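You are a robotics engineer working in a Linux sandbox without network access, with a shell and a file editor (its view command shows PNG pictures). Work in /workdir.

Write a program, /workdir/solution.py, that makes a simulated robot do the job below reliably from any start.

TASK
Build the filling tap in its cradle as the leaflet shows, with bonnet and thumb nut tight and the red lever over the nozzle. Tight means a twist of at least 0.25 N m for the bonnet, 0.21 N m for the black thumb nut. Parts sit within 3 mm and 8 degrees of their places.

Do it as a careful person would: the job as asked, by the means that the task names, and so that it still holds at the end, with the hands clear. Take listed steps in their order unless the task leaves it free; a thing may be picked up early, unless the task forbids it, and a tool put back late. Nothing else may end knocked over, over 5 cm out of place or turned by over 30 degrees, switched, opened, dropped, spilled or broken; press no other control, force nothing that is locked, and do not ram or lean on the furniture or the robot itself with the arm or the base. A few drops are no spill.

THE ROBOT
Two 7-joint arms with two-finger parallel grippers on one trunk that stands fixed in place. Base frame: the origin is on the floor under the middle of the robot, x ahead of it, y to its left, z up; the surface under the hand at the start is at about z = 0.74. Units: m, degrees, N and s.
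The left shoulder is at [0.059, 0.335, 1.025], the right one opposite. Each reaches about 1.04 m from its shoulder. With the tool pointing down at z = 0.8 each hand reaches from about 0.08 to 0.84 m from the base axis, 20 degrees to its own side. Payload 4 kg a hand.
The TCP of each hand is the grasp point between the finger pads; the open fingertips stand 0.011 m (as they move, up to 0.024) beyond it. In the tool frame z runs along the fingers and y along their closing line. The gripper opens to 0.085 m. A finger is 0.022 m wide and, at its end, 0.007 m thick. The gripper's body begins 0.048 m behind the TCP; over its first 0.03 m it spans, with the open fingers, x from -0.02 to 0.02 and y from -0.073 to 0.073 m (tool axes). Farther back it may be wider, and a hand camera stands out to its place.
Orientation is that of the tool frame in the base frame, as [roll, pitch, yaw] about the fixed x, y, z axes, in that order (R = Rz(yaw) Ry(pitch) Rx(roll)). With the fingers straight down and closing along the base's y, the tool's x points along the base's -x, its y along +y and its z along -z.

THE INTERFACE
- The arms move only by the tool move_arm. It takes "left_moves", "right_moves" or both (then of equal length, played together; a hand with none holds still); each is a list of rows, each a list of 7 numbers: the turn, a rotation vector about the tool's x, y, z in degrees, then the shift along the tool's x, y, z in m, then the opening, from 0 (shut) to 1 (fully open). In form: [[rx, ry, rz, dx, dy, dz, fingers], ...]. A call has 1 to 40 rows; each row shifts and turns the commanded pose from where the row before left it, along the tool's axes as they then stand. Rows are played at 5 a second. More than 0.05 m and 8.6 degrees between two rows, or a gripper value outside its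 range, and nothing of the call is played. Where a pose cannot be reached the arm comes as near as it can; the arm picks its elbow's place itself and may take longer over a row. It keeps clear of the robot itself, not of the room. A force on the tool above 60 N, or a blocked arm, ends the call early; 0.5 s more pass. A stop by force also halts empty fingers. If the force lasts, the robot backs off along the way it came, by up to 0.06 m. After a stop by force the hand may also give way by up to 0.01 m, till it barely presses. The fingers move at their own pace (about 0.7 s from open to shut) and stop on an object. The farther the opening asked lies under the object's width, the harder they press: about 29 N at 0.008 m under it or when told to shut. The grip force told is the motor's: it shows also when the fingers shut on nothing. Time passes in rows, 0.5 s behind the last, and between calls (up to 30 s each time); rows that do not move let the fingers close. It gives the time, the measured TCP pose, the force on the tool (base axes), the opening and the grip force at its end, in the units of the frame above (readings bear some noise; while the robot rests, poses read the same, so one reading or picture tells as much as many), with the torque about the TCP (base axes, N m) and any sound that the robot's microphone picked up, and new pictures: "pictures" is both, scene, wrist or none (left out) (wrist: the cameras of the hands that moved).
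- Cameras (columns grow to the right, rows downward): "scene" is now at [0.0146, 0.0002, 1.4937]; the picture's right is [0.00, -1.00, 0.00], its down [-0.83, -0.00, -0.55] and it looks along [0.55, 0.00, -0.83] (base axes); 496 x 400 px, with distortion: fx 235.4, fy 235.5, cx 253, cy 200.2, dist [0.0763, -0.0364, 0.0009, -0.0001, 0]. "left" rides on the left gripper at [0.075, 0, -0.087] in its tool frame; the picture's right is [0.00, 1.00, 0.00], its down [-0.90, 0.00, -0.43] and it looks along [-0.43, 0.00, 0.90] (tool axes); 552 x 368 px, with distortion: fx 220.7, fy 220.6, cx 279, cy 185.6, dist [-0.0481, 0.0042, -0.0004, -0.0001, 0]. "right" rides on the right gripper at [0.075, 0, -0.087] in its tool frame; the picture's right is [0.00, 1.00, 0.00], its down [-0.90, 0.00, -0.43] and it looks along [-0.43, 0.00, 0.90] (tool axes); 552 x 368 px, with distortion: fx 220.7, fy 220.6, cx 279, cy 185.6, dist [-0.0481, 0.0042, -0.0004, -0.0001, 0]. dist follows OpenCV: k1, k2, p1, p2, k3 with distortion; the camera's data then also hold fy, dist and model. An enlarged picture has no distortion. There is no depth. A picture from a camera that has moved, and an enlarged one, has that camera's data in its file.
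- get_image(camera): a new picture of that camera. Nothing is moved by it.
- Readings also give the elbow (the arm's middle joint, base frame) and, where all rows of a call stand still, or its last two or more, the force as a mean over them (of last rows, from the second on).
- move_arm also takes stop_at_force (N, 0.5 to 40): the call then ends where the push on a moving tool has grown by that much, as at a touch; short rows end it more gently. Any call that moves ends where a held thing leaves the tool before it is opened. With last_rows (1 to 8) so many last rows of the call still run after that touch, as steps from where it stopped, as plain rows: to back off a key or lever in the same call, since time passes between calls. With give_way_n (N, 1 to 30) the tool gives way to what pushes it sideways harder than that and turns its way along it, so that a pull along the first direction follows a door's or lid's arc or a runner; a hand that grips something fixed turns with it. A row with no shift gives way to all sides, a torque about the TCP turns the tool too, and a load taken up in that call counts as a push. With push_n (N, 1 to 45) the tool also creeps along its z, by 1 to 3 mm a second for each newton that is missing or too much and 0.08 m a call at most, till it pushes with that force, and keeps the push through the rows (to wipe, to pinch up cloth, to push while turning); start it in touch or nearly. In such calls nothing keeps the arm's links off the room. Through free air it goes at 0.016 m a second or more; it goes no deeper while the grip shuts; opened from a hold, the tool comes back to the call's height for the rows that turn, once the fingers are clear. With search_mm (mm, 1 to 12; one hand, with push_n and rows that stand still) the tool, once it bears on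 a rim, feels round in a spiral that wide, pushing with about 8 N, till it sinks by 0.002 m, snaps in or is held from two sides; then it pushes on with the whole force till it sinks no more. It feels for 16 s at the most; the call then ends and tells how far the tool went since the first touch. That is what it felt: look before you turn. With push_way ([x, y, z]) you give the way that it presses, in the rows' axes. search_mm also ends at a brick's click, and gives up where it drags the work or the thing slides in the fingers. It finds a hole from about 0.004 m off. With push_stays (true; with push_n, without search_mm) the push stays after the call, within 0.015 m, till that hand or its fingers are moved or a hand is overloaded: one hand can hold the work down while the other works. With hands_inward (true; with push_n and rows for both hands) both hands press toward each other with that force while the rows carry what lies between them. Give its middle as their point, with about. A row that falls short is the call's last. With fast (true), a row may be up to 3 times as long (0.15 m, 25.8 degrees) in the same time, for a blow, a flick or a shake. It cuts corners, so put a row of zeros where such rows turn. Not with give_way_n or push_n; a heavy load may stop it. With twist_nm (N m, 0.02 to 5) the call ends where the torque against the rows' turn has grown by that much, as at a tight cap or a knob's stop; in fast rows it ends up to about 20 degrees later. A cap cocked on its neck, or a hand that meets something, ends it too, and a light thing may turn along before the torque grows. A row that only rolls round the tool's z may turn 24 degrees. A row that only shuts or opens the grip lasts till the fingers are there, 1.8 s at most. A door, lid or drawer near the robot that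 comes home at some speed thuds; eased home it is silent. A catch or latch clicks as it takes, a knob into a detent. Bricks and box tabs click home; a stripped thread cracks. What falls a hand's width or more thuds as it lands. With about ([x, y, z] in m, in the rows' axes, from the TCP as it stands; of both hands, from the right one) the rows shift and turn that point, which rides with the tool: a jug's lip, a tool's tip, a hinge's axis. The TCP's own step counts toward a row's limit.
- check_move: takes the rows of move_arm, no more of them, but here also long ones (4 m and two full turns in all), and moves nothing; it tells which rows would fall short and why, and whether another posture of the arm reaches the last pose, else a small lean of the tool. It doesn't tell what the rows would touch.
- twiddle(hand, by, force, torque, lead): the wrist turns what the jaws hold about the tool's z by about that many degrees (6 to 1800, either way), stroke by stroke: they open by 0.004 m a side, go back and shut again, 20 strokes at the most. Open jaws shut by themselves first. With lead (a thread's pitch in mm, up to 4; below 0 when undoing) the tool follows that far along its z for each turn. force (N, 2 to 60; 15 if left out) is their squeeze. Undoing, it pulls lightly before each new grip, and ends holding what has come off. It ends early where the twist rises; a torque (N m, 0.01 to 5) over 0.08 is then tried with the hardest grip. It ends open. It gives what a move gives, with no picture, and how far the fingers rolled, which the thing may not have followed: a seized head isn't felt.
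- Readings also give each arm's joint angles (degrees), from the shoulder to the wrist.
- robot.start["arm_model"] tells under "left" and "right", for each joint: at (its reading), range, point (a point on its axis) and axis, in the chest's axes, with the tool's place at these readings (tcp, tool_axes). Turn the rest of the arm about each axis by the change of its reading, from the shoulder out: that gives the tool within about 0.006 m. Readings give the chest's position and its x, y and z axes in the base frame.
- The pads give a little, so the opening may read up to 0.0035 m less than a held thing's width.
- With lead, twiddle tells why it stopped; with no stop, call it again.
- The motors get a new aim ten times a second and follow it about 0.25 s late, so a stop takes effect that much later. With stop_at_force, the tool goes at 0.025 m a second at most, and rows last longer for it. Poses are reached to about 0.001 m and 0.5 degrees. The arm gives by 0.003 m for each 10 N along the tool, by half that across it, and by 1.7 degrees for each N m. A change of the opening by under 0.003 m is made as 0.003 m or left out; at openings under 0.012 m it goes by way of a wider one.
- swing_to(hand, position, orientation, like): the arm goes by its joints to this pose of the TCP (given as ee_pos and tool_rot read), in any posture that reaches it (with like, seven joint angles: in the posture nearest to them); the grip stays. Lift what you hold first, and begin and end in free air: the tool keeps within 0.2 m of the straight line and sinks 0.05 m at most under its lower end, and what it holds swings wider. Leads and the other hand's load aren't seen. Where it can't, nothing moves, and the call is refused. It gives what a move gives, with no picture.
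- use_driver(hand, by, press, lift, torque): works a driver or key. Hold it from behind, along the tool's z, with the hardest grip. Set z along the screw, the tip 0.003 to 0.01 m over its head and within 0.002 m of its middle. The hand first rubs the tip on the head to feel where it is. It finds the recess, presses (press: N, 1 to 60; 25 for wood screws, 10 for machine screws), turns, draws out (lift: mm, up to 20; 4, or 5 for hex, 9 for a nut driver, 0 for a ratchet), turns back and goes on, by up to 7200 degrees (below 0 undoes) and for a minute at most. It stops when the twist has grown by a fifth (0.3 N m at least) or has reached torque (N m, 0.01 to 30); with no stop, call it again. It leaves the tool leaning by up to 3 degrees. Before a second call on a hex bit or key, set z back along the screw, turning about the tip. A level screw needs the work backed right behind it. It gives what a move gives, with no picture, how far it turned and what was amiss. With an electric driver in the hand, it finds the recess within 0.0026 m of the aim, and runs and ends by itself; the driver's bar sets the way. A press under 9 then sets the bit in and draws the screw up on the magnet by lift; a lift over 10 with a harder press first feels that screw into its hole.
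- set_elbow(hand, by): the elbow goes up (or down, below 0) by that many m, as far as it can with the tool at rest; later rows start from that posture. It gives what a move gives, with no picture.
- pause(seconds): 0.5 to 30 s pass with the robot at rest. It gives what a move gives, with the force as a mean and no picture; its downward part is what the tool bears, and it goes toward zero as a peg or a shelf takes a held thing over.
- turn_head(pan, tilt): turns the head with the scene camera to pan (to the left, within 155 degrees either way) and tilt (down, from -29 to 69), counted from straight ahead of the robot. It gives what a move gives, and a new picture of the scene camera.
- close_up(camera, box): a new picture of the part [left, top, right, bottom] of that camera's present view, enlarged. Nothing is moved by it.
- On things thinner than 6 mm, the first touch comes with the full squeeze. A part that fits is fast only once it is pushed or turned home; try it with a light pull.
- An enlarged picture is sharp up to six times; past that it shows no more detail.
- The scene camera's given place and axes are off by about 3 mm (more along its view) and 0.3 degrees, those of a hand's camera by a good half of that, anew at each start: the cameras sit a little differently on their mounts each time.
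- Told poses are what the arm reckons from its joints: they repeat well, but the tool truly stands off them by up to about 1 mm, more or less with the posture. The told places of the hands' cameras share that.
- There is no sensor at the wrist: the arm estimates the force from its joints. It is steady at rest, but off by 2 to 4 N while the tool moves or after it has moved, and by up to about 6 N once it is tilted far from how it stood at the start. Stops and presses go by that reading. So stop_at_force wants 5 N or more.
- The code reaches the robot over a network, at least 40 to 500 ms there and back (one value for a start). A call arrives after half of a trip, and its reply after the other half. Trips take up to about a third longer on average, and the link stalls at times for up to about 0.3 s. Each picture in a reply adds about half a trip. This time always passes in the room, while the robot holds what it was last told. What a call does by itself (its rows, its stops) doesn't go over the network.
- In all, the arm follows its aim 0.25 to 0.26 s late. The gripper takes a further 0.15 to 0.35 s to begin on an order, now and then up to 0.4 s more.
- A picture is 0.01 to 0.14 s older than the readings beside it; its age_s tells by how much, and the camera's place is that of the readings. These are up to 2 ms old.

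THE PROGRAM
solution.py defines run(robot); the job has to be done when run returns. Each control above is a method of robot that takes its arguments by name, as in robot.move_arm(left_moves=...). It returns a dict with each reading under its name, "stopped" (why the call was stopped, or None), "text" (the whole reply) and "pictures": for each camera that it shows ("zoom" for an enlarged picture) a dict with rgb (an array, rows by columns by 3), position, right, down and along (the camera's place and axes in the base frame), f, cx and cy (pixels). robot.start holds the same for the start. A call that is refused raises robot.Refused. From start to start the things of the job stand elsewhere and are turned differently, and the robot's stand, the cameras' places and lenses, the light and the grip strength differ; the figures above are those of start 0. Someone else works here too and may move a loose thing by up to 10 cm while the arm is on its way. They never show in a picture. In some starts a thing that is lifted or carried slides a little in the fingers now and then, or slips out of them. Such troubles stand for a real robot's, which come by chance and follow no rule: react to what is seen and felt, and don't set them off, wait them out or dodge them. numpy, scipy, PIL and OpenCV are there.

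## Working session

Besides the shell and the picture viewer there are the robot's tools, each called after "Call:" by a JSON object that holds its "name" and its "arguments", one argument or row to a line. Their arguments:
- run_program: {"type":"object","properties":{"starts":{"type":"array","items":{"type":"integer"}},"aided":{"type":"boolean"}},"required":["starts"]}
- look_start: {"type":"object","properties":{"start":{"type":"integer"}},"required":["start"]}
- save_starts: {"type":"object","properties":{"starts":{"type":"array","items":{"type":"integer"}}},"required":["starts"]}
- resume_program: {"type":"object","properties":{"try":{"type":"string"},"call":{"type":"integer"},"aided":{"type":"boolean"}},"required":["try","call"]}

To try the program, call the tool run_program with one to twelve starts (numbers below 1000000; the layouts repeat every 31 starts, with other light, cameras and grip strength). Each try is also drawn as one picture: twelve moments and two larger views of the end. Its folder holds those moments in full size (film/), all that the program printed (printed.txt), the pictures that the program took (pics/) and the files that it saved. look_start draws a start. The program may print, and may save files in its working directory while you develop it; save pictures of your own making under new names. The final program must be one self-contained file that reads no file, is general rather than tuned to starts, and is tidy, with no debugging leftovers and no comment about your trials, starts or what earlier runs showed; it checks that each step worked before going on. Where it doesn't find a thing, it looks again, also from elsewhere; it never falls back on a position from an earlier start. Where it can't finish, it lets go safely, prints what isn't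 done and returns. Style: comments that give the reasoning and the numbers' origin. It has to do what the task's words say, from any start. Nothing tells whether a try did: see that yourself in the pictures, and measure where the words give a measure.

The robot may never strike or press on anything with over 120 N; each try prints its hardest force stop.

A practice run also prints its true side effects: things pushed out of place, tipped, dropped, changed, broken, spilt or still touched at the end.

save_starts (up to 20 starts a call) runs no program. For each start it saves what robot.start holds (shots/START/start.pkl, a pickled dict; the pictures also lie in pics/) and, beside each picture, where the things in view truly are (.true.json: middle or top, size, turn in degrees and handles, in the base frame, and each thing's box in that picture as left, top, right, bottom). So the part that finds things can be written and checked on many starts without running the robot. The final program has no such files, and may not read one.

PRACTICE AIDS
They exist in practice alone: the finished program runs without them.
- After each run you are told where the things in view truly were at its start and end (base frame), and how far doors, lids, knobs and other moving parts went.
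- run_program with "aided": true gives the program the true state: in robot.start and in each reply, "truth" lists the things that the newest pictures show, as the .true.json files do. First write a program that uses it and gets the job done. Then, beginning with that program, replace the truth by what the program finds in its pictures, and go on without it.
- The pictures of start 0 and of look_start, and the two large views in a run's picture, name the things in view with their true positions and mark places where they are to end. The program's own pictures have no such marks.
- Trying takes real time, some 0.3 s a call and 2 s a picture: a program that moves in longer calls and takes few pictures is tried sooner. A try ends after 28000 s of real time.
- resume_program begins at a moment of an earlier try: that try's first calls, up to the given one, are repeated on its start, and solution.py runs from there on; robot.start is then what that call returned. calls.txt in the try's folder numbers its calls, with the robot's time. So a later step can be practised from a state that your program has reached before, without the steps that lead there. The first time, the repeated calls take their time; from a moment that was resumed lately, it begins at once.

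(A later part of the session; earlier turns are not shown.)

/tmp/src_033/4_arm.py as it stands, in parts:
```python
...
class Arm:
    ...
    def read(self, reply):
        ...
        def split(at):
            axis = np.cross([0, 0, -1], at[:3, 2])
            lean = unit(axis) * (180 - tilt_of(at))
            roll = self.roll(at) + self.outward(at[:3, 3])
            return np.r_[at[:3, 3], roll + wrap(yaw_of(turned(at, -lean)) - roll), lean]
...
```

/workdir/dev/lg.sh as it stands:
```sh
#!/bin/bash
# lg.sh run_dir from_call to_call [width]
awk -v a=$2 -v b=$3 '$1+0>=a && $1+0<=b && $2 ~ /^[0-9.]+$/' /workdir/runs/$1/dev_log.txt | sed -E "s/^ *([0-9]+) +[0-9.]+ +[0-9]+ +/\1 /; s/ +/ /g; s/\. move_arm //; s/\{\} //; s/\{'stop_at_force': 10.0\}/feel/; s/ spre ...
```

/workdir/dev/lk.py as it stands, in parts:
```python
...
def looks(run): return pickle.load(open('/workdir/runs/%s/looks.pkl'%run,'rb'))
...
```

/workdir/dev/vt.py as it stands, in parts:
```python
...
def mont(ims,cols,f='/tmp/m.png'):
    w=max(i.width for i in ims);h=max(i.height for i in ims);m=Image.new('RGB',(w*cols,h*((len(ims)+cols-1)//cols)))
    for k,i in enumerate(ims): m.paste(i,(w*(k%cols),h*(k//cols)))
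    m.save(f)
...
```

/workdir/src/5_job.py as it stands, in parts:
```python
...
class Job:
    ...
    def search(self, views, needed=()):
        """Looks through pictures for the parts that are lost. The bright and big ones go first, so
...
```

```bash
cd /workdir && dev/lg.sh 035_start39 427 490 210; cat dev/lk.py; cat dev/mont.py; ls runs/035_start39 | grep -v jpg
```

```text
427 r 2 tcp [19.18 -25.07 147.43] h 119.9 lean 0.2 gap 0.0 F [0.3 -0.1 0.9] Mz -0.06 
427 TROUBLE fit_part it slipped out of the fingers
428 r 2 tcp [19.18 -25.07 147.43] h 119.9 lean 0.2 gap 8.0 F [0.5 -0.2 1.] Mz -0.06 
428 > fit_part [washer]
429 r 3 tcp [26.04 -39.29 190.13] h 118.3 lean 0.2 gap 85.3 F [1.5 -1.6 1.] Mz -0.09 
430 found 0s washer [38 -52 0 0];
430 > fetch [washer]
430 < plan [left, [[37.64 -53.96 23.9 90. -14. 180.], [-0.56 -1.44 122.1 59.48 -14. 180.]], 4.39]
431 r 12 tcp [387.38 -268.08 280.43] h 75.5 lean 0.1 gap 85.3 F [2. 1.4 0.1] Mz -0.01 
431 > inspect [washer, left, 53.65]
432 l 15 tcp [25.69 -59.38 147.23] h 30.5 lean 0.2 gap 29.2 F [1.6 1.6 0.] Mz 0.03 
434 l 11 tcp [42.16 -65.9 147.13] h 105.5 lean 0.2 gap 29.2 F [1.4 -0.2 -1.1] Mz -0.09 
435 fit#172 washer 0.59 [38.49 -52.12 0. 0. 0. 0.]
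435 fit#173 washer 0.59 [38.49 -52.13 0. 0. 0. 0.]
435 fit#174 washer 0.71 [38.63 -52.32 1.31 -0.12 0.74 -8.93]
436 fit#175 black thumb nut 0.63 [162.39 39.44 0. 0. 0. 0.]
436 TROUBLE plan no hand can get at it
436 TROUBLE fetch no hand can get at it
436 > make_room [washer]
436 > set_aside [washer]
436 > fetch [washer]
436 TROUBLE plan no hand can get at it
437 l 15 tcp [-451.57 -276.64 281.83] h 105.9 lean 0.3 gap 29.2 F [1.8 -0.7 -0.4] Mz 0.03 
437 > inspect [washer, right, 0]
438 r 12 tcp [26.71 -62.48 147.03] h 43.0 lean 0.2 gap 30.4 F [1. -0.6 0.4] Mz -0.07 
440 r 11 tcp [45.84 -64.97 147.33] h 117.8 lean 0.3 gap 30.4 F [1.7 -0.9 0.7] Mz 0.05 
441 fit#176 washer 0.66 [38.14 -52.3 1.31 -0.12 0.74 -8.93]
441 fit#177 washer 0.66 [38.15 -52.3 1.31 -0.12 0.74 -8.93]
441 fit#178 washer 0.69 [38.14 -52.3 0.76 0.06 2.39 -4.62]
442 fit#179 black thumb nut 0.63 [162.04 38.84 0. 0. 0. 0.]
442 TROUBLE plan no hand can get at it
442 TROUBLE fetch no hand can get at it
442 TROUBLE set_aside no hand can get at it
442 > set_aside [black thumb nut]
442 > fetch [black thumb nut]
442 < plan [right, [[162.04 38.84 26.37 75. 0. 180.], [165. 70. 26.37 105. 0. 180.]], 0.08]
442 > inspect [black thumb nut, right, -27.83]
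443 r 6 tcp [174.93 32.61 146.13] h 150.5 lean 0.2 gap 38.4 F [1.9 1.2 -1.4] Mz -0.04 
445 r 11 tcp [158.01 25.82 147.03] h 75.6 lean 0.1 gap 38.4 F [2.4 -1.7 0.2] Mz -0.17 
446 fit#180 black thumb nut 0.57 [162.09 39.31 0. 0. 0. 0.]
446 fit#181 black thumb nut 0.57 [162.09 39.31 0. 0. 0. 0.]
446 fit#182 black thumb nut 0.51 [164.31 37.88 0.24 1.02 -9.39 -6.21]
447 < plan [right, [[162.09 39.31 26.37 75. 0. 180.], [165. 70. 26.37 105. 0. 180.]], 0.08]
448 r 2 tcp [160.84 40.25 146.13] h 75.6 lean 0.1 gap 38.4 F [1.5 -0.7 -0.9] Mz -0.16 
449 r 26 feel tcp [161.54 40.56 26.43] h 75.7 lean 0.1 gap 38.4 F [1.5 -0.6 0.7] Mz -0.07 
450 r 2 tcp [161.54 40.66 26.73] h 75.7 lean 0.1 gap 30.0 F [1.2 -0.9 1.1] Mz -0.07 
450 > bring [right]
450 < plan [right, [[185.02 69.91 46.73 105. 0. 180.], [185.02 69.91 26.73 105. 0. 180.]], 0.03]
451 r 10 tcp [161.24 40.76 149.93] h 75.6 lean 0.1 gap 30.0 F [2.4 0.5 0.3] Mz 0.08 
452 r 5 tcp [183.89 71.22 149.73] h 105.7 lean 0.1 gap 30.0 F [0.4 0.5 -0.4] Mz -0.03 
452 > check_hold [right]
453 fit#183 black thumb nut 0.53 [185.7 68.76 122.27 30.13 -0.03 0.1]
453 fit#184 black thumb nut 0.51 [186.31 66.43 119.74 28.12 0.55 -2.4]
453 held [-1.06 0.61 27.46 75. 0. 180.]
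453 < plan [right, [[184.14 70.87 47.46 105. 0. 180.], [184.14 70.87 27.46 105. 0. 180.]], 0.03]
454 r 2 tcp [182.68 72.2 150.43] h 105.6 lean 0.1 gap 30.0 F [1.2 0. 0.2] Mz -0.07 
455 r 22 feel tcp [183.38 72.31 47.33] h 105.7 lean 0.1 gap 30.0 F [1.3 0. 1.4] Mz -0.06 
455 < bring [184.14 70.87 27.46 105. 0. 180.]
456 r 6 feel tcp [183.17 72.81 26.63] h 105.7 lean 0.2 gap 30.0 F [-1.3 0.7 4.5] Mz 0.07 
457 r 2 tcp [183.07 72.91 26.63] h 105.7 lean 0.1 gap 30.0 F [-0.2 1. 1.7] Mz 0.07 
458 r 2 tcp [183.07 72.91 26.63] h 105.7 lean 0.1 gap 41.6 F [-0.3 0.7 1.3] Mz 0.09 
458 > fetch [washer]
458 TROUBLE plan no hand can get at it
458 > inspect [washer, right, 0]
459 r 10 tcp [182.88 72.21 147.93] h 105.6 lean 0.1 gap 41.6 F [2.1 0. 0.] Mz 0.05 
460 r 9 tcp [27.2 -61.48 147.73] h 42.6 lean 0.2 gap 29.6 F [2.3 0.4 0.1] Mz -0.02 
462 r 11 tcp [45.13 -64.77 147.33] h 117.8 lean 0.3 gap 29.6 F [0.7 0.4 -1.4] Mz -0.04 
463 fit#185 washer 0.66 [38.14 -52.46 1.31 -0.12 0.74 -8.93]
463 fit#186 washer 0.66 [38.14 -52.47 1.31 -0.12 0.74 -8.93]
463 fit#187 washer 0.74 [38.17 -52.49 -0.76 -0.1 0.19 -3.86]
464 < plan [left, [[38.84 -53.05 23.51 104.57 -14.32 -178.78], [-0.83 -1.91 122.38 59.48 -18. 180.]], 5.53]
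465 r 12 tcp [387.47 -267.88 281.23] h 75.6 lean 0.3 gap 29.6 F [2.5 0. 0.1] Mz 0.07 
466 l 15 tcp [39.92 -53.22 148.83] h 105.1 lean 14.5 gap 29.2 F [3.5 -0.7 -0.3] Mz 0.20 
467 l 27 feel tcp [40.11 -53.02 26.13] h 105.1 lean 14.4 gap 29.6 F [2.3 -0.8 5.8] Mz 0.09 
468 l 2 tcp [39.31 -53.03 26.43] h 105.1 lean 14.4 gap 29.2 F [2.5 1.7 3.] Mz -0.07 
469 l 2 tcp [41.01 -52.31 29.53] h 105.2 lean 14.4 gap 0.0 F [2.8 -0.8 4.4] Mz 0.09 
470 l 2 tcp [40.81 -52.51 29.63] h 105.2 lean 14.4 gap 30.0 F [2.5 1.4 -2.7] Mz -0.09 
470 TROUBLE fetch the fingers closed to 0 mm, not to 22 mm
470 TROUBLE fit_part the fingers closed to 0 mm, not to 22 mm
470 > fit_part [washer]
471 l 9 tcp [40.41 -53.12 145.63] h 105.1 lean 14.7 gap 30.0 F [4.3 -0.4 0.4] Mz 0.07 
472 l 15 tcp [-452.77 -276.85 279.93] h 105.5 lean 0.2 gap 30.0 F [3.3 1.1 -0.8] Mz 0.10 
473 r 12 tcp [45.43 -63.97 191.23] h 117.9 lean 0.1 gap 85.3 F [1.3 -0.6 0.6] Mz 0.10 
474 found 0s washer [36 -51 0 0];
474 > fetch [washer]
474 < plan [left, [[36.3 -53.62 24.18 90. -18. 180.], [-0.83 -1.91 122.38 59.48 -18. 180.]], 5.50]
475 r 12 tcp [387.58 -268.68 279.23] h 75.4 lean 0.3 gap 85.3 F [1.9 1.5 0.5] Mz 0.01 
475 > inspect [washer, left, 60.77]
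476 l 15 tcp [24.99 -59.49 146.13] h 37.7 lean 0.0 gap 30.0 F [2.7 1.1 -1.6] Mz -0.01 
478 l 11 tcp [41.94 -64.5 146.53] h 113.0 lean 0.2 gap 30.0 F [2.5 0.9 -1.2] Mz -0.10 
479 fit#188 washer 0.58 [36.73 -51.16 0. 0. 0. 0.]
479 fit#189 washer 0.58 [36.73 -51.16 0. 0. 0. 0.]
479 fit#190 washer 0.70 [36.73 -50.97 1.88 -0.01 -1.47 0.45]
480 < plan [left, [[36.73 -54.01 24.33 90. -22. 180.], [-1.13 -2.41 122.53 59.48 -22. 180.]], 5.49]
481 l 7 tcp [37.02 -53.35 149.53] h 90.6 lean 22.0 gap 30.0 F [4. 0.6 -0.6] Mz 0.09 
482 l 27 feel tcp [37.21 -53.05 26.63] h 90.7 lean 22.0 gap 30.0 F [2.7 2.2 4.7] Mz 0.16 
483 l 2 tcp [37.11 -53.05 26.63] h 90.6 lean 22.0 gap 30.0 F [3.7 1.6 2.5] Mz 0.16 
484 l 2 tcp [37.61 -52.65 29.63] h 90.7 lean 22.1 gap 0.0 F [2.2 0.9 6.8] Mz -0.24 
485 l 2 tcp [37.61 -52.95 29.73] h 90.6 lean 22.0 gap 30.0 F [1.9 0.8 -0.1] Mz -0.22 
485 TROUBLE fetch the fingers closed to 0 mm, not to 22 mm
485 TROUBLE fit_part the fingers closed to 0 mm, not to 22 mm
485 > fit_part [washer]
486 l 9 tcp [37.02 -53.25 145.43] h 90.7 lean 22.0 gap 30.0 F [2.5 1.4 -0.6] Mz -0.04 
487 l 15 tcp [-452.18 -275.65 281.53] h 105.4 lean 0.1 gap 30.0 F [2.5 -1.5 0.1] Mz -0.06 
488 r 12 tcp [44.74 -64.88 189.73] h 118.1 lean 0.4 gap 85.3 F [0.4 -0.2 -0.4] Mz 0.02 
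489 found 0s washer [40 -48 0 0];
489 > fetch [washer]
489 TROUBLE plan no hand can get at it
489 > inspect [washer, right, 0]
490 r 11 tcp [29.75 -57.55 146.23] h 42.5 lean 0.2 gap 29.6 F [1.6 -0.4 -0.3] Mz 0.12 
exec(open('/workdir/dev/vt.py').read())
exec(open('/workdir/src/5_job.py').read())
class FakeArm:
    def __init__(s,d,parts): s.__dict__.update(d);s.load=None if d['load'] is None else parts[d['load']]
    screens=Arm.screens
def looks(run): return pickle.load(open('/workdir/runs/%s/looks.pkl'%run,'rb'))
def job_of(L):
    s=L['state'];j=Job.__new__(Job);j.parts=make_parts();j.site=s['site'];j.seats,j.stem,j.lever,j.bonnet=j.parts[:2],j.parts[2],j.parts[7],j.parts[4];j.casting=s.get('casting')
    for p,(w,b,*f) in zip(j.parts,s['parts']): p.where,p.built,p.stance=w,b,p.fallen if f and f[0] else p.upright
    j.arms=[FakeArm(d,j.parts) for d in s['arms']];j.active=dict(zip(('right','left') if 'casting' in s else ('left','right'),j.arms)).get(s['active']);j.scene_error=s['err']
    return j
def view_of(L,but=None,solids=True):
    j=job_of(L);pic=dict(L['pic'],rgb=cv2.imdecode(L['pic']['rgb'],1));a=j.active
    if pic['position'][2]>1.3: return j,View(pic,j.scene_error)
    return j,View(pic,getattr(a,'error',0)+a.pose[:3,:3]@a.camera_error,a.screens(a.pose)+(j.solids(but=None if but is None else j.parts[but]) if solids else []))
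def truth_of(L,name):
    for t in L['truth'] or []:
        if t['name']==name: return t
import sys,glob
from PIL import Image,ImageDraw
cols=int(sys.argv[1]);fs=[]
for a in sys.argv[2:]: fs+=sorted(glob.glob(a))
ims=[Image.open(f) for f in fs]
w=max(i.width for i in ims);h=max(i.height for i in ims)
m=Image.new('RGB',(w*cols,h*((len(ims)+cols-1)//cols)))
for k,(i,f) in enumerate(zip(ims,fs)):
    m.paste(i,(w*(k%cols),h*(k//cols)));ImageDraw.Draw(m).text((w*(k%cols)+3,h*(k//cols)+3),f.split('/')[-1],fill=(255,255,0))
m.save('/tmp/m.png');print(m.size)
calls.txt
dev_log.txt
film
film.png
looks.pkl
pics
printed.txt
solution.py
states.pkl
```

```bash
cd /workdir && for s in 38 42 44 47 48; do echo == $s; grep -n "DROP\|TROUBLE fit_part\|found" runs/035_start$s/dev_log.txt | cut -c1-200 | tail -16; done; ls runs/035_start42/film | head -20
```

```text
== 38
624: 361  798.6  1164  TROUBLE fit_part it slipped out of the fingers
643: 372  814.6  1183       found 0s nut [170  47   0   0];
858: 474  996.5  1403  TROUBLE fit_part no hand can get at it
1025: 554 1137.7  1606  TROUBLE fit_part the fingers closed to 0 mm, not to 22 mm
1043: 565 1154.9  1628       found 0s washer None;
1056: 570 1163.4  1637         found 0s washer None;
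1081: 578 1176.8  1649  TROUBLE fit_part it is not where it was seen before
1098: 588 1194.2  1673       found 0s washer None; nut None;
1111: 593 1202.5  1682         found 0s washer None; nut None;
1116: 593 1202.5  1683  TROUBLE fit_part no hand can get at it
1133: 603 1218.7  1704       found 0s washer None; nut None;
1146: 608 1227.2  1713         found 0s washer None; nut None;
1151: 608 1227.2  1714  TROUBLE fit_part no hand can get at it
1168: 618 1243.6  1735       found 0s washer None; nut None;
1181: 623 1252.0  1744         found 0s washer None; nut None;
1186: 623 1252.0  1745  TROUBLE fit_part no hand can get at it
== 42
542: 352  798.7   941      found 2s bonnet None;
561: 360  813.5   953  TROUBLE fit_part it is not where it was seen before
565: 363  818.4   957      found 1s bonnet None;
582: 371  844.9   992      found 3s bonnet None;
583: 375  844.9   999      found 4s bonnet None;
585: 377  855.8  1004      found 1s bonnet None;
587: 379  859.1  1008      found 1s bonnet None;
590: 382  866.4  1012      found 1s bonnet None;
593: 385  873.9  1017      found 1s bonnet None;
595: 387  877.4  1021      found 1s bonnet None;
598: 390  883.0  1026      found 1s bonnet None;
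601: 393  888.7  1030      found 1s bonnet None;
604: 396  894.6  1034      found 1s bonnet None;
607: 399  901.3  1039      found 1s bonnet None;
610: 402  908.4  1045      found 2s bonnet None;
611: 402  908.4  1045  TROUBLE fit_part it is not to be seen
== 44
37:  30   74.0   140     found 21s ring [-210  -94   16    0]; ring [-155  -94   16    0]; stem [ -61 -145   20  139]; gasket [-190   75    8    0]; bonnet [44 96  0 28]; packing [-138 -145    0    0]
342: 220  524.4   925   DROP yellow packing [-18.42 -34.79 122.6  -30.26  -0.1    0.  ]
345: 222  527.5   928  TROUBLE fit_part it slipped out of the fingers
349: 225  530.7   932      found 0s packing [-63 -88   0   0];
407: 258  590.4   996   DROP brown collar [ 18.72 -38.11 123.11  14.04   0.24   0.14]
410: 260  593.5   998  TROUBLE fit_part it slipped out of the fingers
414: 263  596.9  1000      found 0s collar [ 22 -45   0   0];
647: 370  866.9  1336  TROUBLE fit_part no hand can get at it
812: 444 1057.6  1599  TROUBLE fit_part the fingers closed to 0 mm, not to 30 mm
824: 450 1070.9  1618       found 0s nut [102 101   0   0];
921: 493 1186.4  1778  TROUBLE fit_part it slipped out of the fingers
933: 500 1202.3  1798       found 0s washer [184 -28   0   0];
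1147: 602 1468.1  2158  TROUBLE fit_part no hand can get at it
1374: 711 1745.7  2520  TROUBLE fit_part no hand can get at it
1600: 819 2033.6  2872  TROUBLE fit_part no hand can get at it
1826: 927 2315.7  3236  TROUBLE fit_part no hand can get at it
== 47
37:  30   71.2   159     found 51s ring [-155  -93   16    0]; ring [-209  -93   16    0]; stem None; gasket [-189   75    8    0]; bonnet [135 101   0   4]; packing [  -6 -138    0    0]; collar [-11
38:  34   71.2   187     found 7s stem [-239  -12   20   12];
187: 107  248.8   375   DROP red gasket [ -7.21 -16.92 125.8  -30.37   0.1    0.1 ]
190: 109  251.6   378  TROUBLE fit_part it slipped out of the fingers
201: 114  258.2   386  TROUBLE fit_part it is not in the tap
204: 116  263.2   390      found 0s gasket None;
469: 229  556.6   778  TROUBLE fit_part no hand can get at it
707: 337  807.1  1042  TROUBLE fit_part no hand can get at it
945: 445 1056.5  1323  TROUBLE fit_part no hand can get at it
1183: 550 1306.5  1641  TROUBLE fit_part it slipped out of the fingers
1198: 557 1319.0  1658       found 0s packing None;
1214: 562 1334.5  1678         found 0s packing None;
1229: 567 1345.9  1692         found 0s packing [ -15 -129    0    0];
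1302: 600 1428.3  1810  TROUBLE fit_part it slipped out of the fingers
1317: 607 1442.2  1827       found 0s packing [ 183 -133    0    0];
1537: 703 1669.2  2161  TROUBLE fit_part it slipped out of the fingers
== 48
586: 365  871.8  1025  TROUBLE fit_part it is not to be seen
597: 370  882.5  1033  TROUBLE fit_part it is not in the tap
600: 372  887.4  1038      found 3s bonnet None;
629: 380  923.9  1090      found 4s bonnet None;
630: 384  923.9  1099      found 5s bonnet None;
632: 386  937.1  1105      found 1s bonnet None;
634: 388  940.3  1108      found 1s bonnet None;
637: 391  947.6  1116      found 2s bonnet None;
640: 394  956.1  1123      found 2s bonnet None;
642: 396  960.3  1127      found 1s bonnet None;
645: 399  965.4  1133      found 1s bonnet None;
648: 402  970.6  1137      found 1s bonnet None;
651: 405  976.9  1144      found 1s bonnet None;
654: 408  983.0  1149      found 1s bonnet None;
657: 411  989.5  1155      found 1s bonnet None;
658: 411  989.5  1155  TROUBLE fit_part it is not to be seen
00_0s.png
01_37s.png
02_65s.png
03_119s.png
04_151s.png
05_221s.png
06_281s.png
07_418s.png
08_498s.png
09_708s.png
10_814s.png
11_913s.png
```

```bash
cd /workdir && cat dev/vt.py; cat /tmp/slips.py; grep -n "found\|fit#.*washer" runs/035_start43/dev_log.txt | cut -c1-220 | head -40
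```

```text
import sys,pickle,glob,time,re
from PIL import Image,ImageDraw
exec(''.join(open(f).read() for f in sorted(glob.glob('/workdir/src/[1-4]*.py'))))
np.set_printoptions(precision=2,suppress=True,linewidth=200)
def load(g='runs/*/gather.pkl'): return {f.split('/')[1][4:]:pickle.load(open(f,'rb')) for f in sorted(glob.glob(g))}
def view(d,err=None):
    if d['tool'] is None: return View(d['pic'],0 if err is None else err)
    f=union([block(*r) for r in hand_boxes(d['gap'])[:8]])
    return View(d['pic'],0 if err is None else d['tool'][:3,:3]@err,[placed(f,d['tool'])])
def draw(v,items,txt='',k=1):
    im=Image.fromarray(v.rgb.astype(np.uint8)).resize(tuple(v.size*k),Image.BICUBIC);D=ImageDraw.Draw(im)
    for sh,w in items:
        e=v.outline(sh,w)
        if not len(e): continue
        a=v.agreement(e,w[None],1.5)[0]
        for p,s in zip((v.pixels(carry(w,e[:,:3]))+.5)*k-.5,a): D.ellipse([p[0]-.6,p[1]-.6,p[0]+.6,p[1]+.6],fill=(0,255,255) if s>.3 else (255,0,255))
    D.text((3,3),txt,fill=(255,255,0));return im
def mont(ims,cols,f='/tmp/m.png'):
    w=max(i.width for i in ims);h=max(i.height for i in ims);m=Image.new('RGB',(w*cols,h*((len(ims)+cols-1)//cols)))
    for k,i in enumerate(ims): m.paste(i,(w*(k%cols),h*(k//cols)))
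    m.save(f)
def ortho(v,frame,xs,ys,res=.15,step=10):
    a=np.arange(xs[0],xs[1],res);b=np.arange(ys[1],ys[0],-res);X,Y=np.meshgrid(a,b)
    P=carry(frame,np.stack([X,Y,0*X],-1));im=Image.fromarray(np.clip(v.sample(v.rgb,v.pixels(P))*1.4,0,255).astype(np.uint8));D=ImageDraw.Draw(im,'RGBA')
    for x in np.arange(np.ceil(xs[0]/step)*step,xs[1],step): D.line([(x-xs[0])/res,0,(x-xs[0])/res,im.height],fill=(255,255,0,70));D.text(((x-xs[0])/res+2,2),'%d'%x,fill=(255,255,0))
    for y in np.arange(np.ceil(ys[0]/step)*step,ys[1],step): D.line([0,(ys[1]-y)/res,im.width,(ys[1]-y)/res],fill=(255,255,0,70));D.text((2,(ys[1]-y)/res),'%d'%y,fill=(255,255,0))
    return im
import glob,re
for f in sorted(glob.glob('/workdir/runs/*/dev_log.txt')):
    L=open(f).read().split('\n');part=None;moves=[];n=0
    for l in L:
        m=re.search(r'> fit_part \[(.*)\]',l)
        if m: part=m.group(1)
        if '> insert' in l or '> bring' in l and not moves: moves=[];n+=1;t0=float(l.split()[1])
        m=re.search(r"move_arm . +(\d+) .*? tcp \[\s*(\S+)\s+(\S+)\s+([-\d.]+)",l)
        if m: moves.append((m.groups(),l))
        if 'left the tool' in l and 'move_arm' in l and n:
            print(f.split('/')[3],l.split()[0],part,'move',len(moves),'t %.1f'%(float(l.split()[1])-t0),moves[-1][0],re.findall(r'row \d+',l), re.search(r'gap [\d.]+',l).group(0))
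37:  30   81.3   127     found 19s ring [-207  -93   16    1]; ring [-153  -93   16    1]; stem [-231   13   20   12]; gasket [-188   74    8    0]; bonnet [128 113   0  52]; packing [-107  -57    0    0]; collar [  87 -
89:  57  154.9   200     fit#25 washer 0.45 [  40.35 -100.1     8.     -0.      0.      0.  ] spread (7, 7, 0, 0, 0, 0) pics [21]
135:  78  200.4   264     fit#42 washer 0.57 [ 39.59 -99.58   8.    -0.     0.     0.  ] spread (7, 7, 0, 0, 0, 0) pics [28]
246: 144  362.8   483      found 1s bonnet [128 116   0  52];
347: 220  606.8  1053     fit#78 washer 0.72 [ 40.64 -99.29   8.    -0.     0.     0.  ] spread (7, 7, 0, 0, 0, 0) pics [57]
362: 230  630.2  1072      found 0s packing [ 35 -66   0   0];
373: 235  637.5  1080     fit#84 washer 0.82 [ 39.98 -99.68   8.    -0.     0.     0.  ] spread (7, 7, 0, 0, 0, 0) pics [61]
415: 257  682.6  1140     fit#97 washer 0.80 [ 39.88 -99.69   8.    -0.     0.     0.  ] spread (7, 7, 0, 0, 0, 0) pics [69]
430: 267  706.7  1165      found 0s collar [ 51 -79   0   0];
439: 272  714.5  1173     fit#102 washer 0.27 [  37.68 -101.77    8.     -0.      0.      0.  ] spread (7, 7, 0, 0, 0, 0) pics [73]
451: 279  735.1  1186      found 0s collar [100 -39   0   0];
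461: 284  743.0  1195     fit#108 washer 0.33 [ 39.4  -95.47   8.    -0.     0.     0.  ] spread (7, 7, 0, 0, 0, 0) pics [77]
509: 311  797.6  1249     fit#120 washer 0.32 [ 39.4  -96.66   8.    -0.     0.     0.  ] spread (7, 7, 0, 0, 0, 0) pics [85]
547: 332  838.4  1298     fit#129 washer 0.22 [ 37.41 -99.01   8.    -0.     0.     0.  ] spread (8, 8, 0, 0, 0, 0) pics [91, 92]
548: 332  838.4  1298     fit#130 washer 0.22 [ 37.41 -99.01   8.    -0.     0.     0.  ] spread (1, 1, 0, 0.0, 0, 0) pics [91, 92]
549: 332  838.4  1298     fit#131 washer 0.31 [ 37.51 -99.11   1.52  -0.75   4.36  -9.72] spread (4, 4, 10, 0.0, 12, 12) pics [91, 92]
563: 338  849.6  1307      found 0s washer [  39 -117    0    0];
569: 342  856.8  1312     fit#135 washer 0.38 [  37.88 -117.41    0.     -0.      0.      0.  ] spread (8, 8, 0, 0, 0, 0) pics [97, 98]
570: 342  856.8  1312     fit#136 washer 0.38 [  37.93 -117.22    0.     -0.      0.      0.  ] spread (1, 1, 0, 0.0, 0, 0) pics [97, 98]
571: 342  856.8  1313     fit#137 washer 0.50 [  38.37 -115.47    6.47   -0.77   -3.61   12.02] spread (4, 4, 10, 0.0, 12, 12) pics [97, 98]
582: 350  875.3  1328      found 0s washer [  49 -118    0    0];
588: 354  883.2  1333     fit#138 washer 0.59 [  49.07 -118.6     0.     -0.      0.      0.  ] spread (8, 8, 0, 0, 0, 0) pics [101, 102]
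589: 354  883.2  1333     fit#139 washer 0.59 [  49.06 -118.58    0.     -0.      0.      0.  ] spread (1, 1, 0, 0.0, 0, 0) pics [101, 102]
590: 354  883.2  1333     fit#140 washer 0.67 [  49.27 -118.9     0.8     0.55   -3.7    -8.41] spread (4, 4, 10, 0.0, 12, 12) pics [101, 102]
603: 362  901.0  1367      fit#142 washer 0.49 [ 12.52 -22.96 121.69   0.02  -0.01  -0.22] spread (2.5, 1.2, 1, 0, 0, 0) pics [104]
604: 362  901.0  1367      fit#143 washer 0.51 [ 13.77 -25.12 118.22  -1.73  -4.05  -5.79] spread (7, 1.5, 7, 2, 15, 2) pics [104]
620: 373  918.2  1397     fit#147 washer 0.46 [ 1.51  0.06 93.7  -0.46  1.97 -1.99] spread (2, 2, 1, 0, 2, 2) pics [107, 108]
621: 373  918.2  1397     fit#148 washer 0.47 [ 1.84  0.15 95.03 -1.42  8.62 -6.89] spread (5, 5, 12, 0, 12, 12) pics [107, 108]
656: 392  958.4  1443      found 1s nut None;
669: 400  974.2  1463      found 3s nut None;
670: 404  974.2  1472      found 4s nut [563 -84   5 131] FALLEN;
696: 414 1001.7  1492      found 1s nut None FALLEN;
705: 422 1018.2  1511      found 3s nut None FALLEN;
706: 426 1018.2  1523      found 4s nut [563 -84   5 130] FALLEN;
732: 436 1045.7  1541      found 2s nut None FALLEN;
742: 444 1063.8  1562      found 3s nut None FALLEN;
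743: 448 1063.8  1571      found 4s nut None FALLEN;
745: 450 1079.4  1578      found 1s nut [100 121  15  90] FALLEN;
```

```bash
cd /workdir && cat > /tmp/v1.py <<'E'
exec(open('/workdir/dev/lk.py').read())
ims=[]
for run,calls in (('035_start42',(None,)),('035_start48',(None,)),('035_start47',(None,)),('035_start43',(None,))):
    L=looks(run)
    log=open('/workdir/runs/%s/dev_log.txt'%run).read().split('\n')
    c=[int(l.split()[0]) for l in log if 'DROP' in l][-1]
    print(run,[l for l in log if 'DROP' in l][-1])
    sel=[l for l in L if l['call']>c][:12]
    print([(l['call'],l['tag']) for l in sel])
    pick=[l for l in sel if l['tag'] in('search_tap',)][:2]+[l for l in sel if l['tag']=='survey'][:1]
    for l in (pick+sel)[:3]:
        im=Image.fromarray(cv2.imdecode(l['pic']['rgb'],1));ImageDraw.Draw(im).text((3,3),run+' %d %s'%(l['call'],l['tag']),fill=(255,255,0));ims.append(im)
mont(ims,3)
E
python3 /tmp/v1.py
```

```text
035_start42  169  369.6   500   DROP bonnet [ 12.71 -11.91 115.2  119.64   0.14   0.04]
[(175, 'look_at_tap'), (177, 'look_at_tap'), (179, 'survey'), (181, 'search_tap'), (183, 'search_tap'), (185, 'survey'), (186, 'survey'), (187, 'survey'), (188, 'survey'), (189, 'survey'), (190, 'survey'), (191, 'survey')]
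035_start48  136  287.8   385   DROP bonnet [ 35.1  -27.6  116.4  -60.02  -0.1   -0.17]
[(142, 'survey'), (144, 'search_tap'), (146, 'search_tap'), (148, 'survey'), (149, 'survey'), (150, 'survey'), (151, 'survey'), (152, 'survey'), (153, 'survey'), (154, 'survey'), (156, 'survey'), (158, 'survey')]
035_start47  107  248.8   375   DROP red gasket [ -7.21 -16.92 125.8  -30.37   0.1    0.1 ]
[(112, 'look_at_tap'), (114, 'look_at_tap'), (116, 'survey'), (118, 'search_tap'), (120, 'search_tap'), (122, 'inspect'), (124, 'inspect'), (125, 'inspect'), (127, 'inspect'), (129, 'inspect'), (130, 'inspect'), (132, 'inspect')]
035_start43  383  941.8  1425   DROP black thumb nut [  8.95 -15.14 122.9  -15.28  -0.21  -0.21]
[(388, 'look_at_tap'), (390, 'look_at_tap'), (392, 'survey'), (394, 'search_tap'), (396, 'search_tap'), (398, 'survey'), (399, 'survey'), (400, 'survey'), (401, 'survey'), (402, 'survey'), (403, 'survey'), (404, 'survey')]
```

View /tmp/m.png

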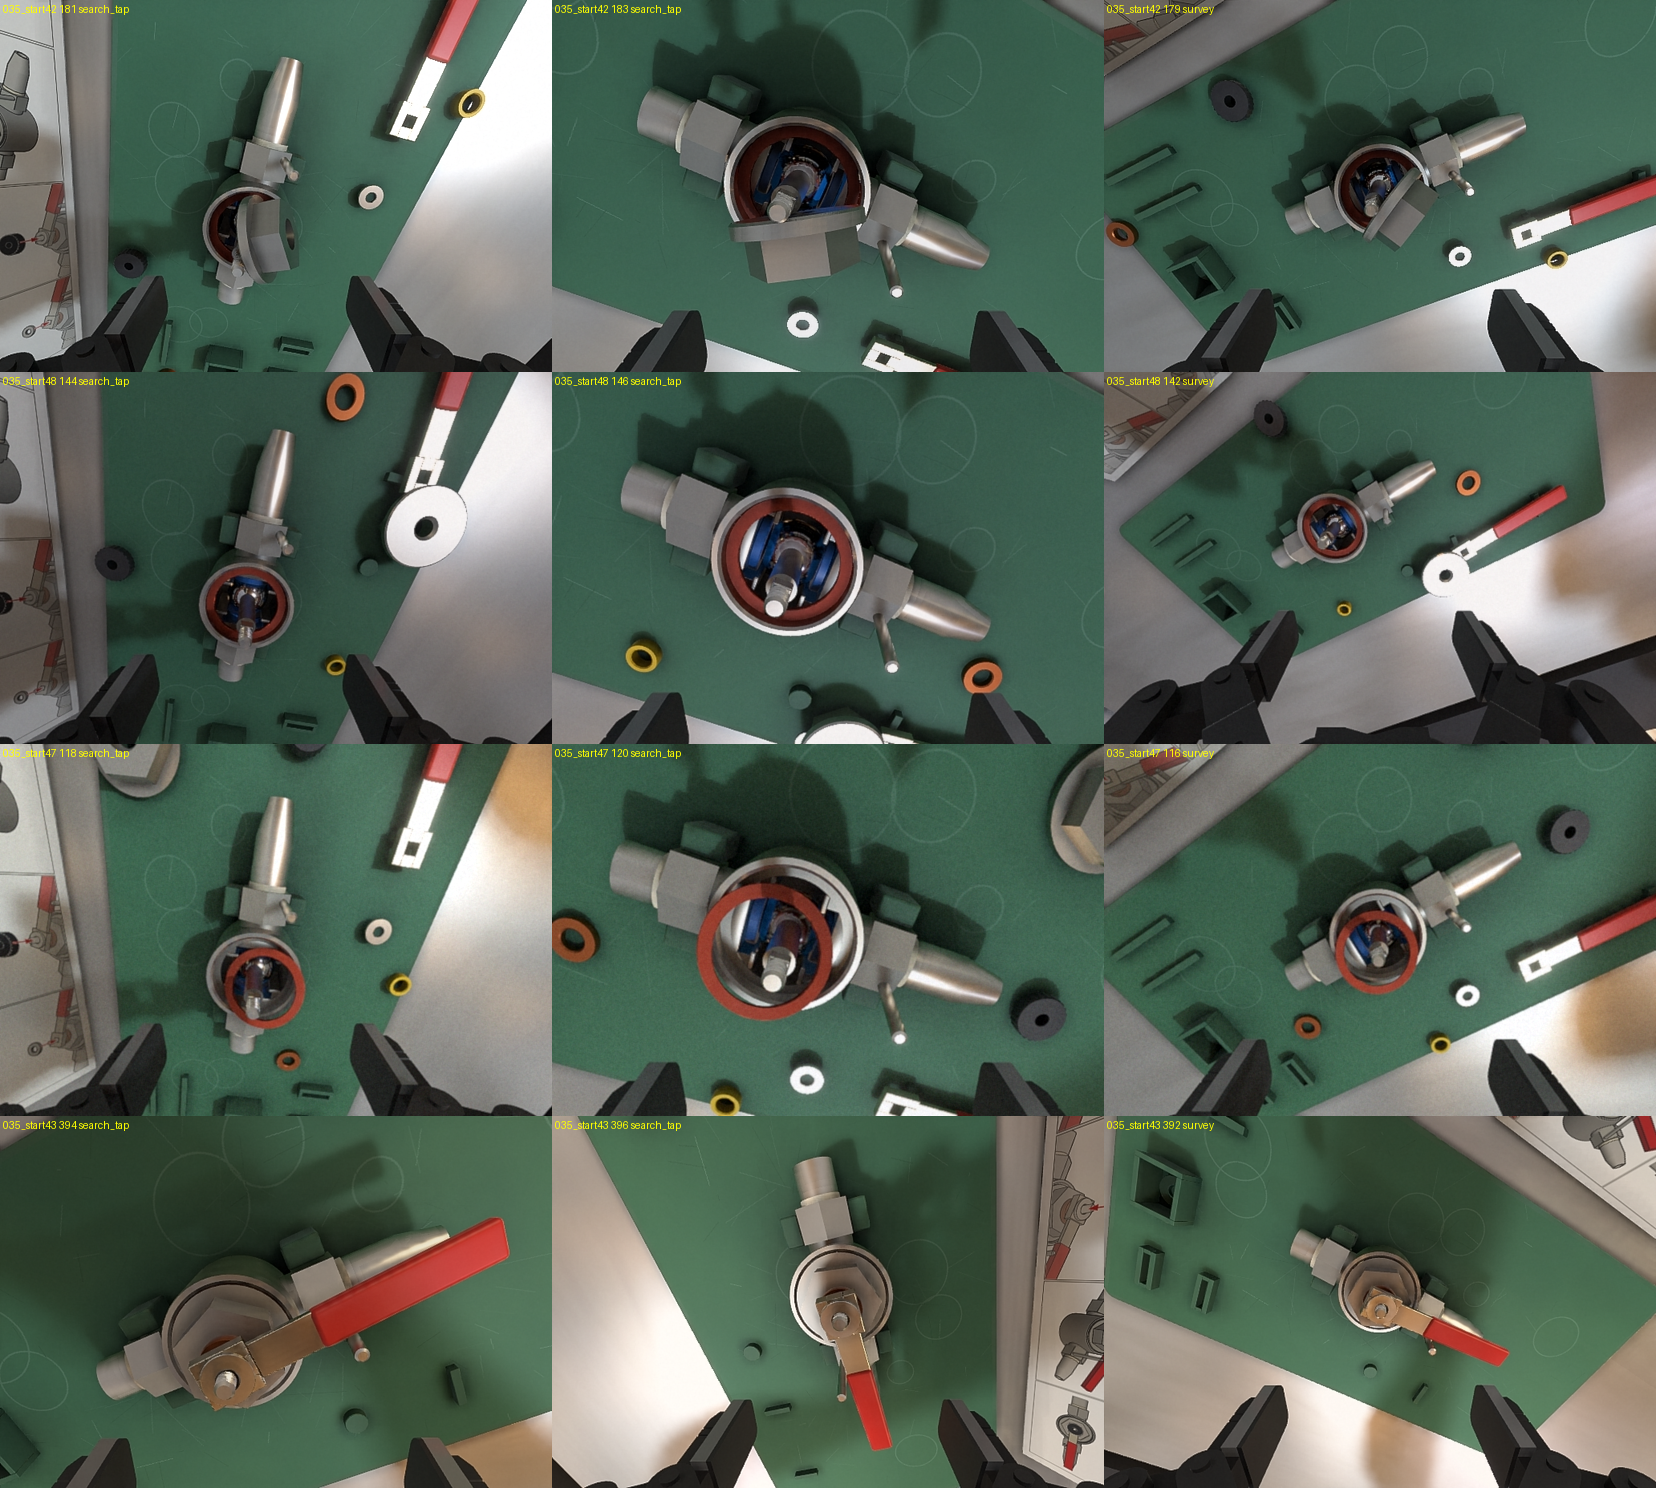

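```bash
cd /workdir && cat > /tmp/slips2.py <<'E'
import glob,re
tot=0;n_carry=0
for f in sorted(glob.glob('/workdir/runs/03*/dev_log.txt')+glob.glob('/workdir/runs/029*/dev_log.txt')):
    L=open(f).read().split('\n');part=None;moves=[];drop=-99;carries=0;out=[]
    for i,l in enumerate(L):
        m=re.search(r'> fetch \[([^,\]]*)',l)
        if m: part=m.group(1);moves=None
        if 'DROP' in l: drop=int(l.split()[0])
        if '> bring' in l and moves is None: moves=[];carries+=1
        m=re.search(r"move_arm . +(\d+) .*? tcp \[\s*(\S+)\s+(\S+)\s+([-\d.]+)",l)
        if m and moves is not None: moves.append((m.groups(),l))
        if 'slipped' in l and 'TROUBLE' in l and moves and (i==0 or 'slipped' not in L[i-1]) and int(l.split()[0])>drop+3:
            g,ll=moves[-1]
            out.append('   %s %s move %d rows %s tcp %s %s'%(l.split()[0],part,len(moves),g[0],g[1:],re.findall(r'row \d+',ll)))
    n_carry+=carries;tot+=len(out)
    print(f.split('/')[3],'carries',carries);print('\n'.join(out)) if out else 0
print(tot,n_carry)
E
python3 /tmp/slips2.py
```

```text
029_start31 carries 13
   62 blue seat ring move 1 rows 10 tcp ('-154.89', '-95.22', '98.63') ['row 4']
   213 yellow packing move 1 rows 10 tcp ('-87.57', '-149.16', '122.43') ['row 8']
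   249 brown collar move 1 rows 10 tcp ('-134.78', '-37.23', '127.23') ['row 8']
029_start49 carries 13
   64 blue seat ring move 1 rows 10 tcp ('-154.64', '-94.76', '103.83') ['row 5']
030_start32 carries 26
   367 yellow packing move 4 rows 22 tcp ('-75.45', '-128.96', '114.83') ['row 8']
   503 yellow packing move 4 rows 22 tcp ('-76.05', '-128.77', '102.53') ['row 10']
030_start37 carries 10
030_start38 carries 10
030_start39 carries 12
030_start46 carries 11
   40 blue seat ring move 1 rows 10 tcp ('-209.92', '-90.86', '102.27') ['row 5']
031_start32 carries 13
   312 washer move 1 rows 9 tcp ('40.76', '-100.2', '82.73') ['row 4']
   325 washer move 1 rows 9 tcp ('41.16', '-99.8', '147.43') ['row 9']
031_start33 carries 10
031_start34 carries 13
   39 blue seat ring move 1 rows 10 tcp ('-156.3', '-93.84', '122.93') ['row 6']
031_start35 carries 10
031_start36 carries 11
031_start38 carries 15
   39 blue seat ring move 1 rows 10 tcp ('-155.27', '-93.13', '110.45') ['row 5']
   73 blue seat ring move 1 rows 10 tcp ('-210.71', '-90.53', '105.15') ['row 5']
   266 yellow packing move 2 rows 8 tcp ('-61.88', '-5.79', '153.25') ['row 6']
   523 yellow packing move 41 rows 6 tcp ('164.28', '63.81', '148.45') ['row 6']
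031_start41 carries 10
031_start46 carries 10
032_start35 carries 0
033_start35 carries 1
   298 washer move 3 rows 2 tcp ('0.44', '0.37', '146.33') ['row 2']
034_start35 carries 2
035_start38 carries 16
   361 black thumb nut move 2 rows 4 tcp ('195.02', '76.47', '151.65') ['row 3']
035_start39 carries 27
035_start42 carries 5
   39 blue seat ring move 1 rows 10 tcp ('-154.96', '-94.42', '105.63') ['row 5']
035_start43 carries 8
035_start44 carries 30
   493 washer move 1 rows 10 tcp ('184.78', '-24.75', '49.07') ['row 2']
035_start45 carries 10
035_start47 carries 25
   550 yellow packing move 4 rows 22 tcp ('-14.7', '-129.82', '75.03') ['row 16']
   600 yellow packing move 2 rows 8 tcp ('248.28', '-127.11', '149.53') ['row 7']
   703 washer move 1 rows 10 tcp ('-74.4', '-129.58', '74.03') ['row 4']
035_start48 carries 4
21 315
```

```bash
cd /workdir && dev/lg.sh 035_start43 132 146 200; dev/lg.sh 035_start43 404 412 200; cat > /tmp/v1.py <<'E'
exec(open('/workdir/dev/lk.py').read())
ims=[]
L=looks('035_start43')
for l in L:
    if l['call'] in (404,406,408,426,428,430,452,454,448):
        im=Image.fromarray(cv2.imdecode(l['pic']['rgb'],1));ImageDraw.Draw(im).text((3,3),' %d %s'%(l['call'],l['tag']),fill=(255,255,0));ims.append(im)
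ims.append(Image.open(sorted(glob.glob('/workdir/runs/035_start43/film/*'))[-1]).resize((552,400)))
mont(ims,3)
E
python3 /tmp/v1.py; ls runs/035_start43/film
```

```text
132 r 15 tcp [141.75 114.4 146.23] h -173.2 lean 0.2 gap 52.1 F [-0.5 -0.2 0.8] Mz 0.01 
134 r 7 tcp [135.44 124.49 146.13] h -125.7 lean 0.2 gap 52.1 F [-0.2 -0.1 -0.8] Mz 0.19 
135 fit#60 bonnet 0.62 [129.11 113.29 0. 52.44 0. 0.]
135 fit#61 bonnet 0.62 [129.11 113.29 0. 52.47 0. 0.]
135 fit#62 bonnet 0.62 [129.02 113.32 0.27 52.4 -0.08 0.28]
136 < plan [right, [[129.11 113.29 34.64 -97.53 0. -180.], [-0.14 0.18 90.64 149.94 0. 180.]], 0.12]
137 r 5 tcp [128.65 112.98 147.13] h -97.3 lean 0.2 gap 52.1 F [0.2 0. 0.4] Mz 0.12 
138 r 24 feel tcp [128.55 112.68 33.83] h -97.3 lean 0.2 gap 52.1 F [0.1 0.2 0.6] Mz 0.11 
139 r 2 tcp [128.65 112.88 34.33] h -97.4 lean 0.2 gap 43.9 F [0.7 0.9 1.] Mz 0.13 
139 < plan [right, [[-0.45 0.37 144.33 149.94 0. 180.], [-0.45 0.37 90.33 149.94 0. 180.]], 0.01]
140 r 9 tcp [128.95 113.58 100.73] h -97.3 lean 0.2 gap 33.7 F [-0.6 -2.3 -0.8] Mz 0.11 STOP row 5 the held thing left the tool; 
140 TROUBLE fit_part it slipped out of the fingers
141 r 2 tcp [128.85 113.58 100.83] h -97.4 lean 0.2 gap 41.6 F [-0.1 -1.1 -1.] Mz 0.11 
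141 > fit_part [bonnet]
142 r 5 tcp [128.95 113.68 147.63] h -97.4 lean 0.1 gap 41.6 F [0.6 -0.5 -0.1] Mz 0.06 
143 r 21 tcp [132.77 99.48 189.33] h 104.1 lean 0.2 gap 85.1 F [-0.3 -1. -0.3] Mz 0.10 
144 found 1s bonnet [128 116 0 52];
144 > fetch [bonnet]
144 < plan [right, [[128.45 115.59 34.64 -98.01 0. -180.], [-0.14 0.18 90.64 149.94 0. 180.]], 0.11]
144 > inspect [bonnet, right, 158.00]
145 r 12 tcp [143.55 117. 146.23] h -172.9 lean 0.2 gap 52.5 F [-1.2 -1.9 0.3] Mz 0.03 
404 found 4s nut [563 -84 5 131] FALLEN;
404 > make_room [black thumb nut]
404 > set_aside [black thumb nut]
404 > fetch [black thumb nut]
404 < plan [right, [[564.8 -85.82 16.3 -49.46 45. 180.], [256.3 50. 27.95 180. -45. 180.]], 0.09]
404 > inspect [black thumb nut, right, -38.06]
405 r 9 tcp [561.46 -89.78 146.93] h 98.1 lean 0.1 gap 38.0 F [-1.6 -0.3 -1.3] Mz 0.05 
407 r 11 tcp [544.6 -81.09 147.43] h 23.0 lean 0.2 gap 38.0 F [-1.5 -0.6 -0.4] Mz -0.01 
408 fit#162 black thumb nut 0.13 [568.47 -79.82 5. 118.54 90. 0.]
408 fit#163 black thumb nut 0.13 [568.45 -79.91 5. 118.12 90. 0.]
408 fit#164 black thumb nut 0.15 [564.47 -77.62 -1.27 -159.02 76.61 88.26]
408 > follow_board [right]
409 r 8 tcp [385.72 -269.02 280.93] h 75.7 lean 0.1 gap 38.0 F [-2.8 -0.8 1.2] Mz 0.06 
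409 > find_board []
410 . turn_head r 0 tcp [386.12 -268.62 280.63] h 75.6 lean 0.2 gap 38.0 F [-2.7 -0.9 1.1] Mz 0.03 
412 fit#165 BOARD 0.77 [27.66 -21.83 0. -180. 0. 0.]
412 fit#166 CASTING 0.04 [22.81 -20.23 0. -180. 0. 0.]
412 fit#167 CASTING 0.41 [0.24 0.45 0. 0. 0. 0.]
412 < find_board [0.24 0.45 0. 0. 0. 0.]
412 TROUBLE inspect it is not where it was seen before
412 TROUBLE fetch it is not where it was seen before
412 TROUBLE set_aside it is not where it was seen before
412 TROUBLE make_room it is not where it was seen before
412 TROUBLE fit_part it is not where it was seen before
412 > fit_part [black thumb nut]
00_0s.png
01_39s.png
02_75s.png
03_135s.png
04_197s.png
05_273s.png
06_432s.png
07_603s.png
08_794s.png
09_893s.png
10_997s.png
11_1123s.png
```

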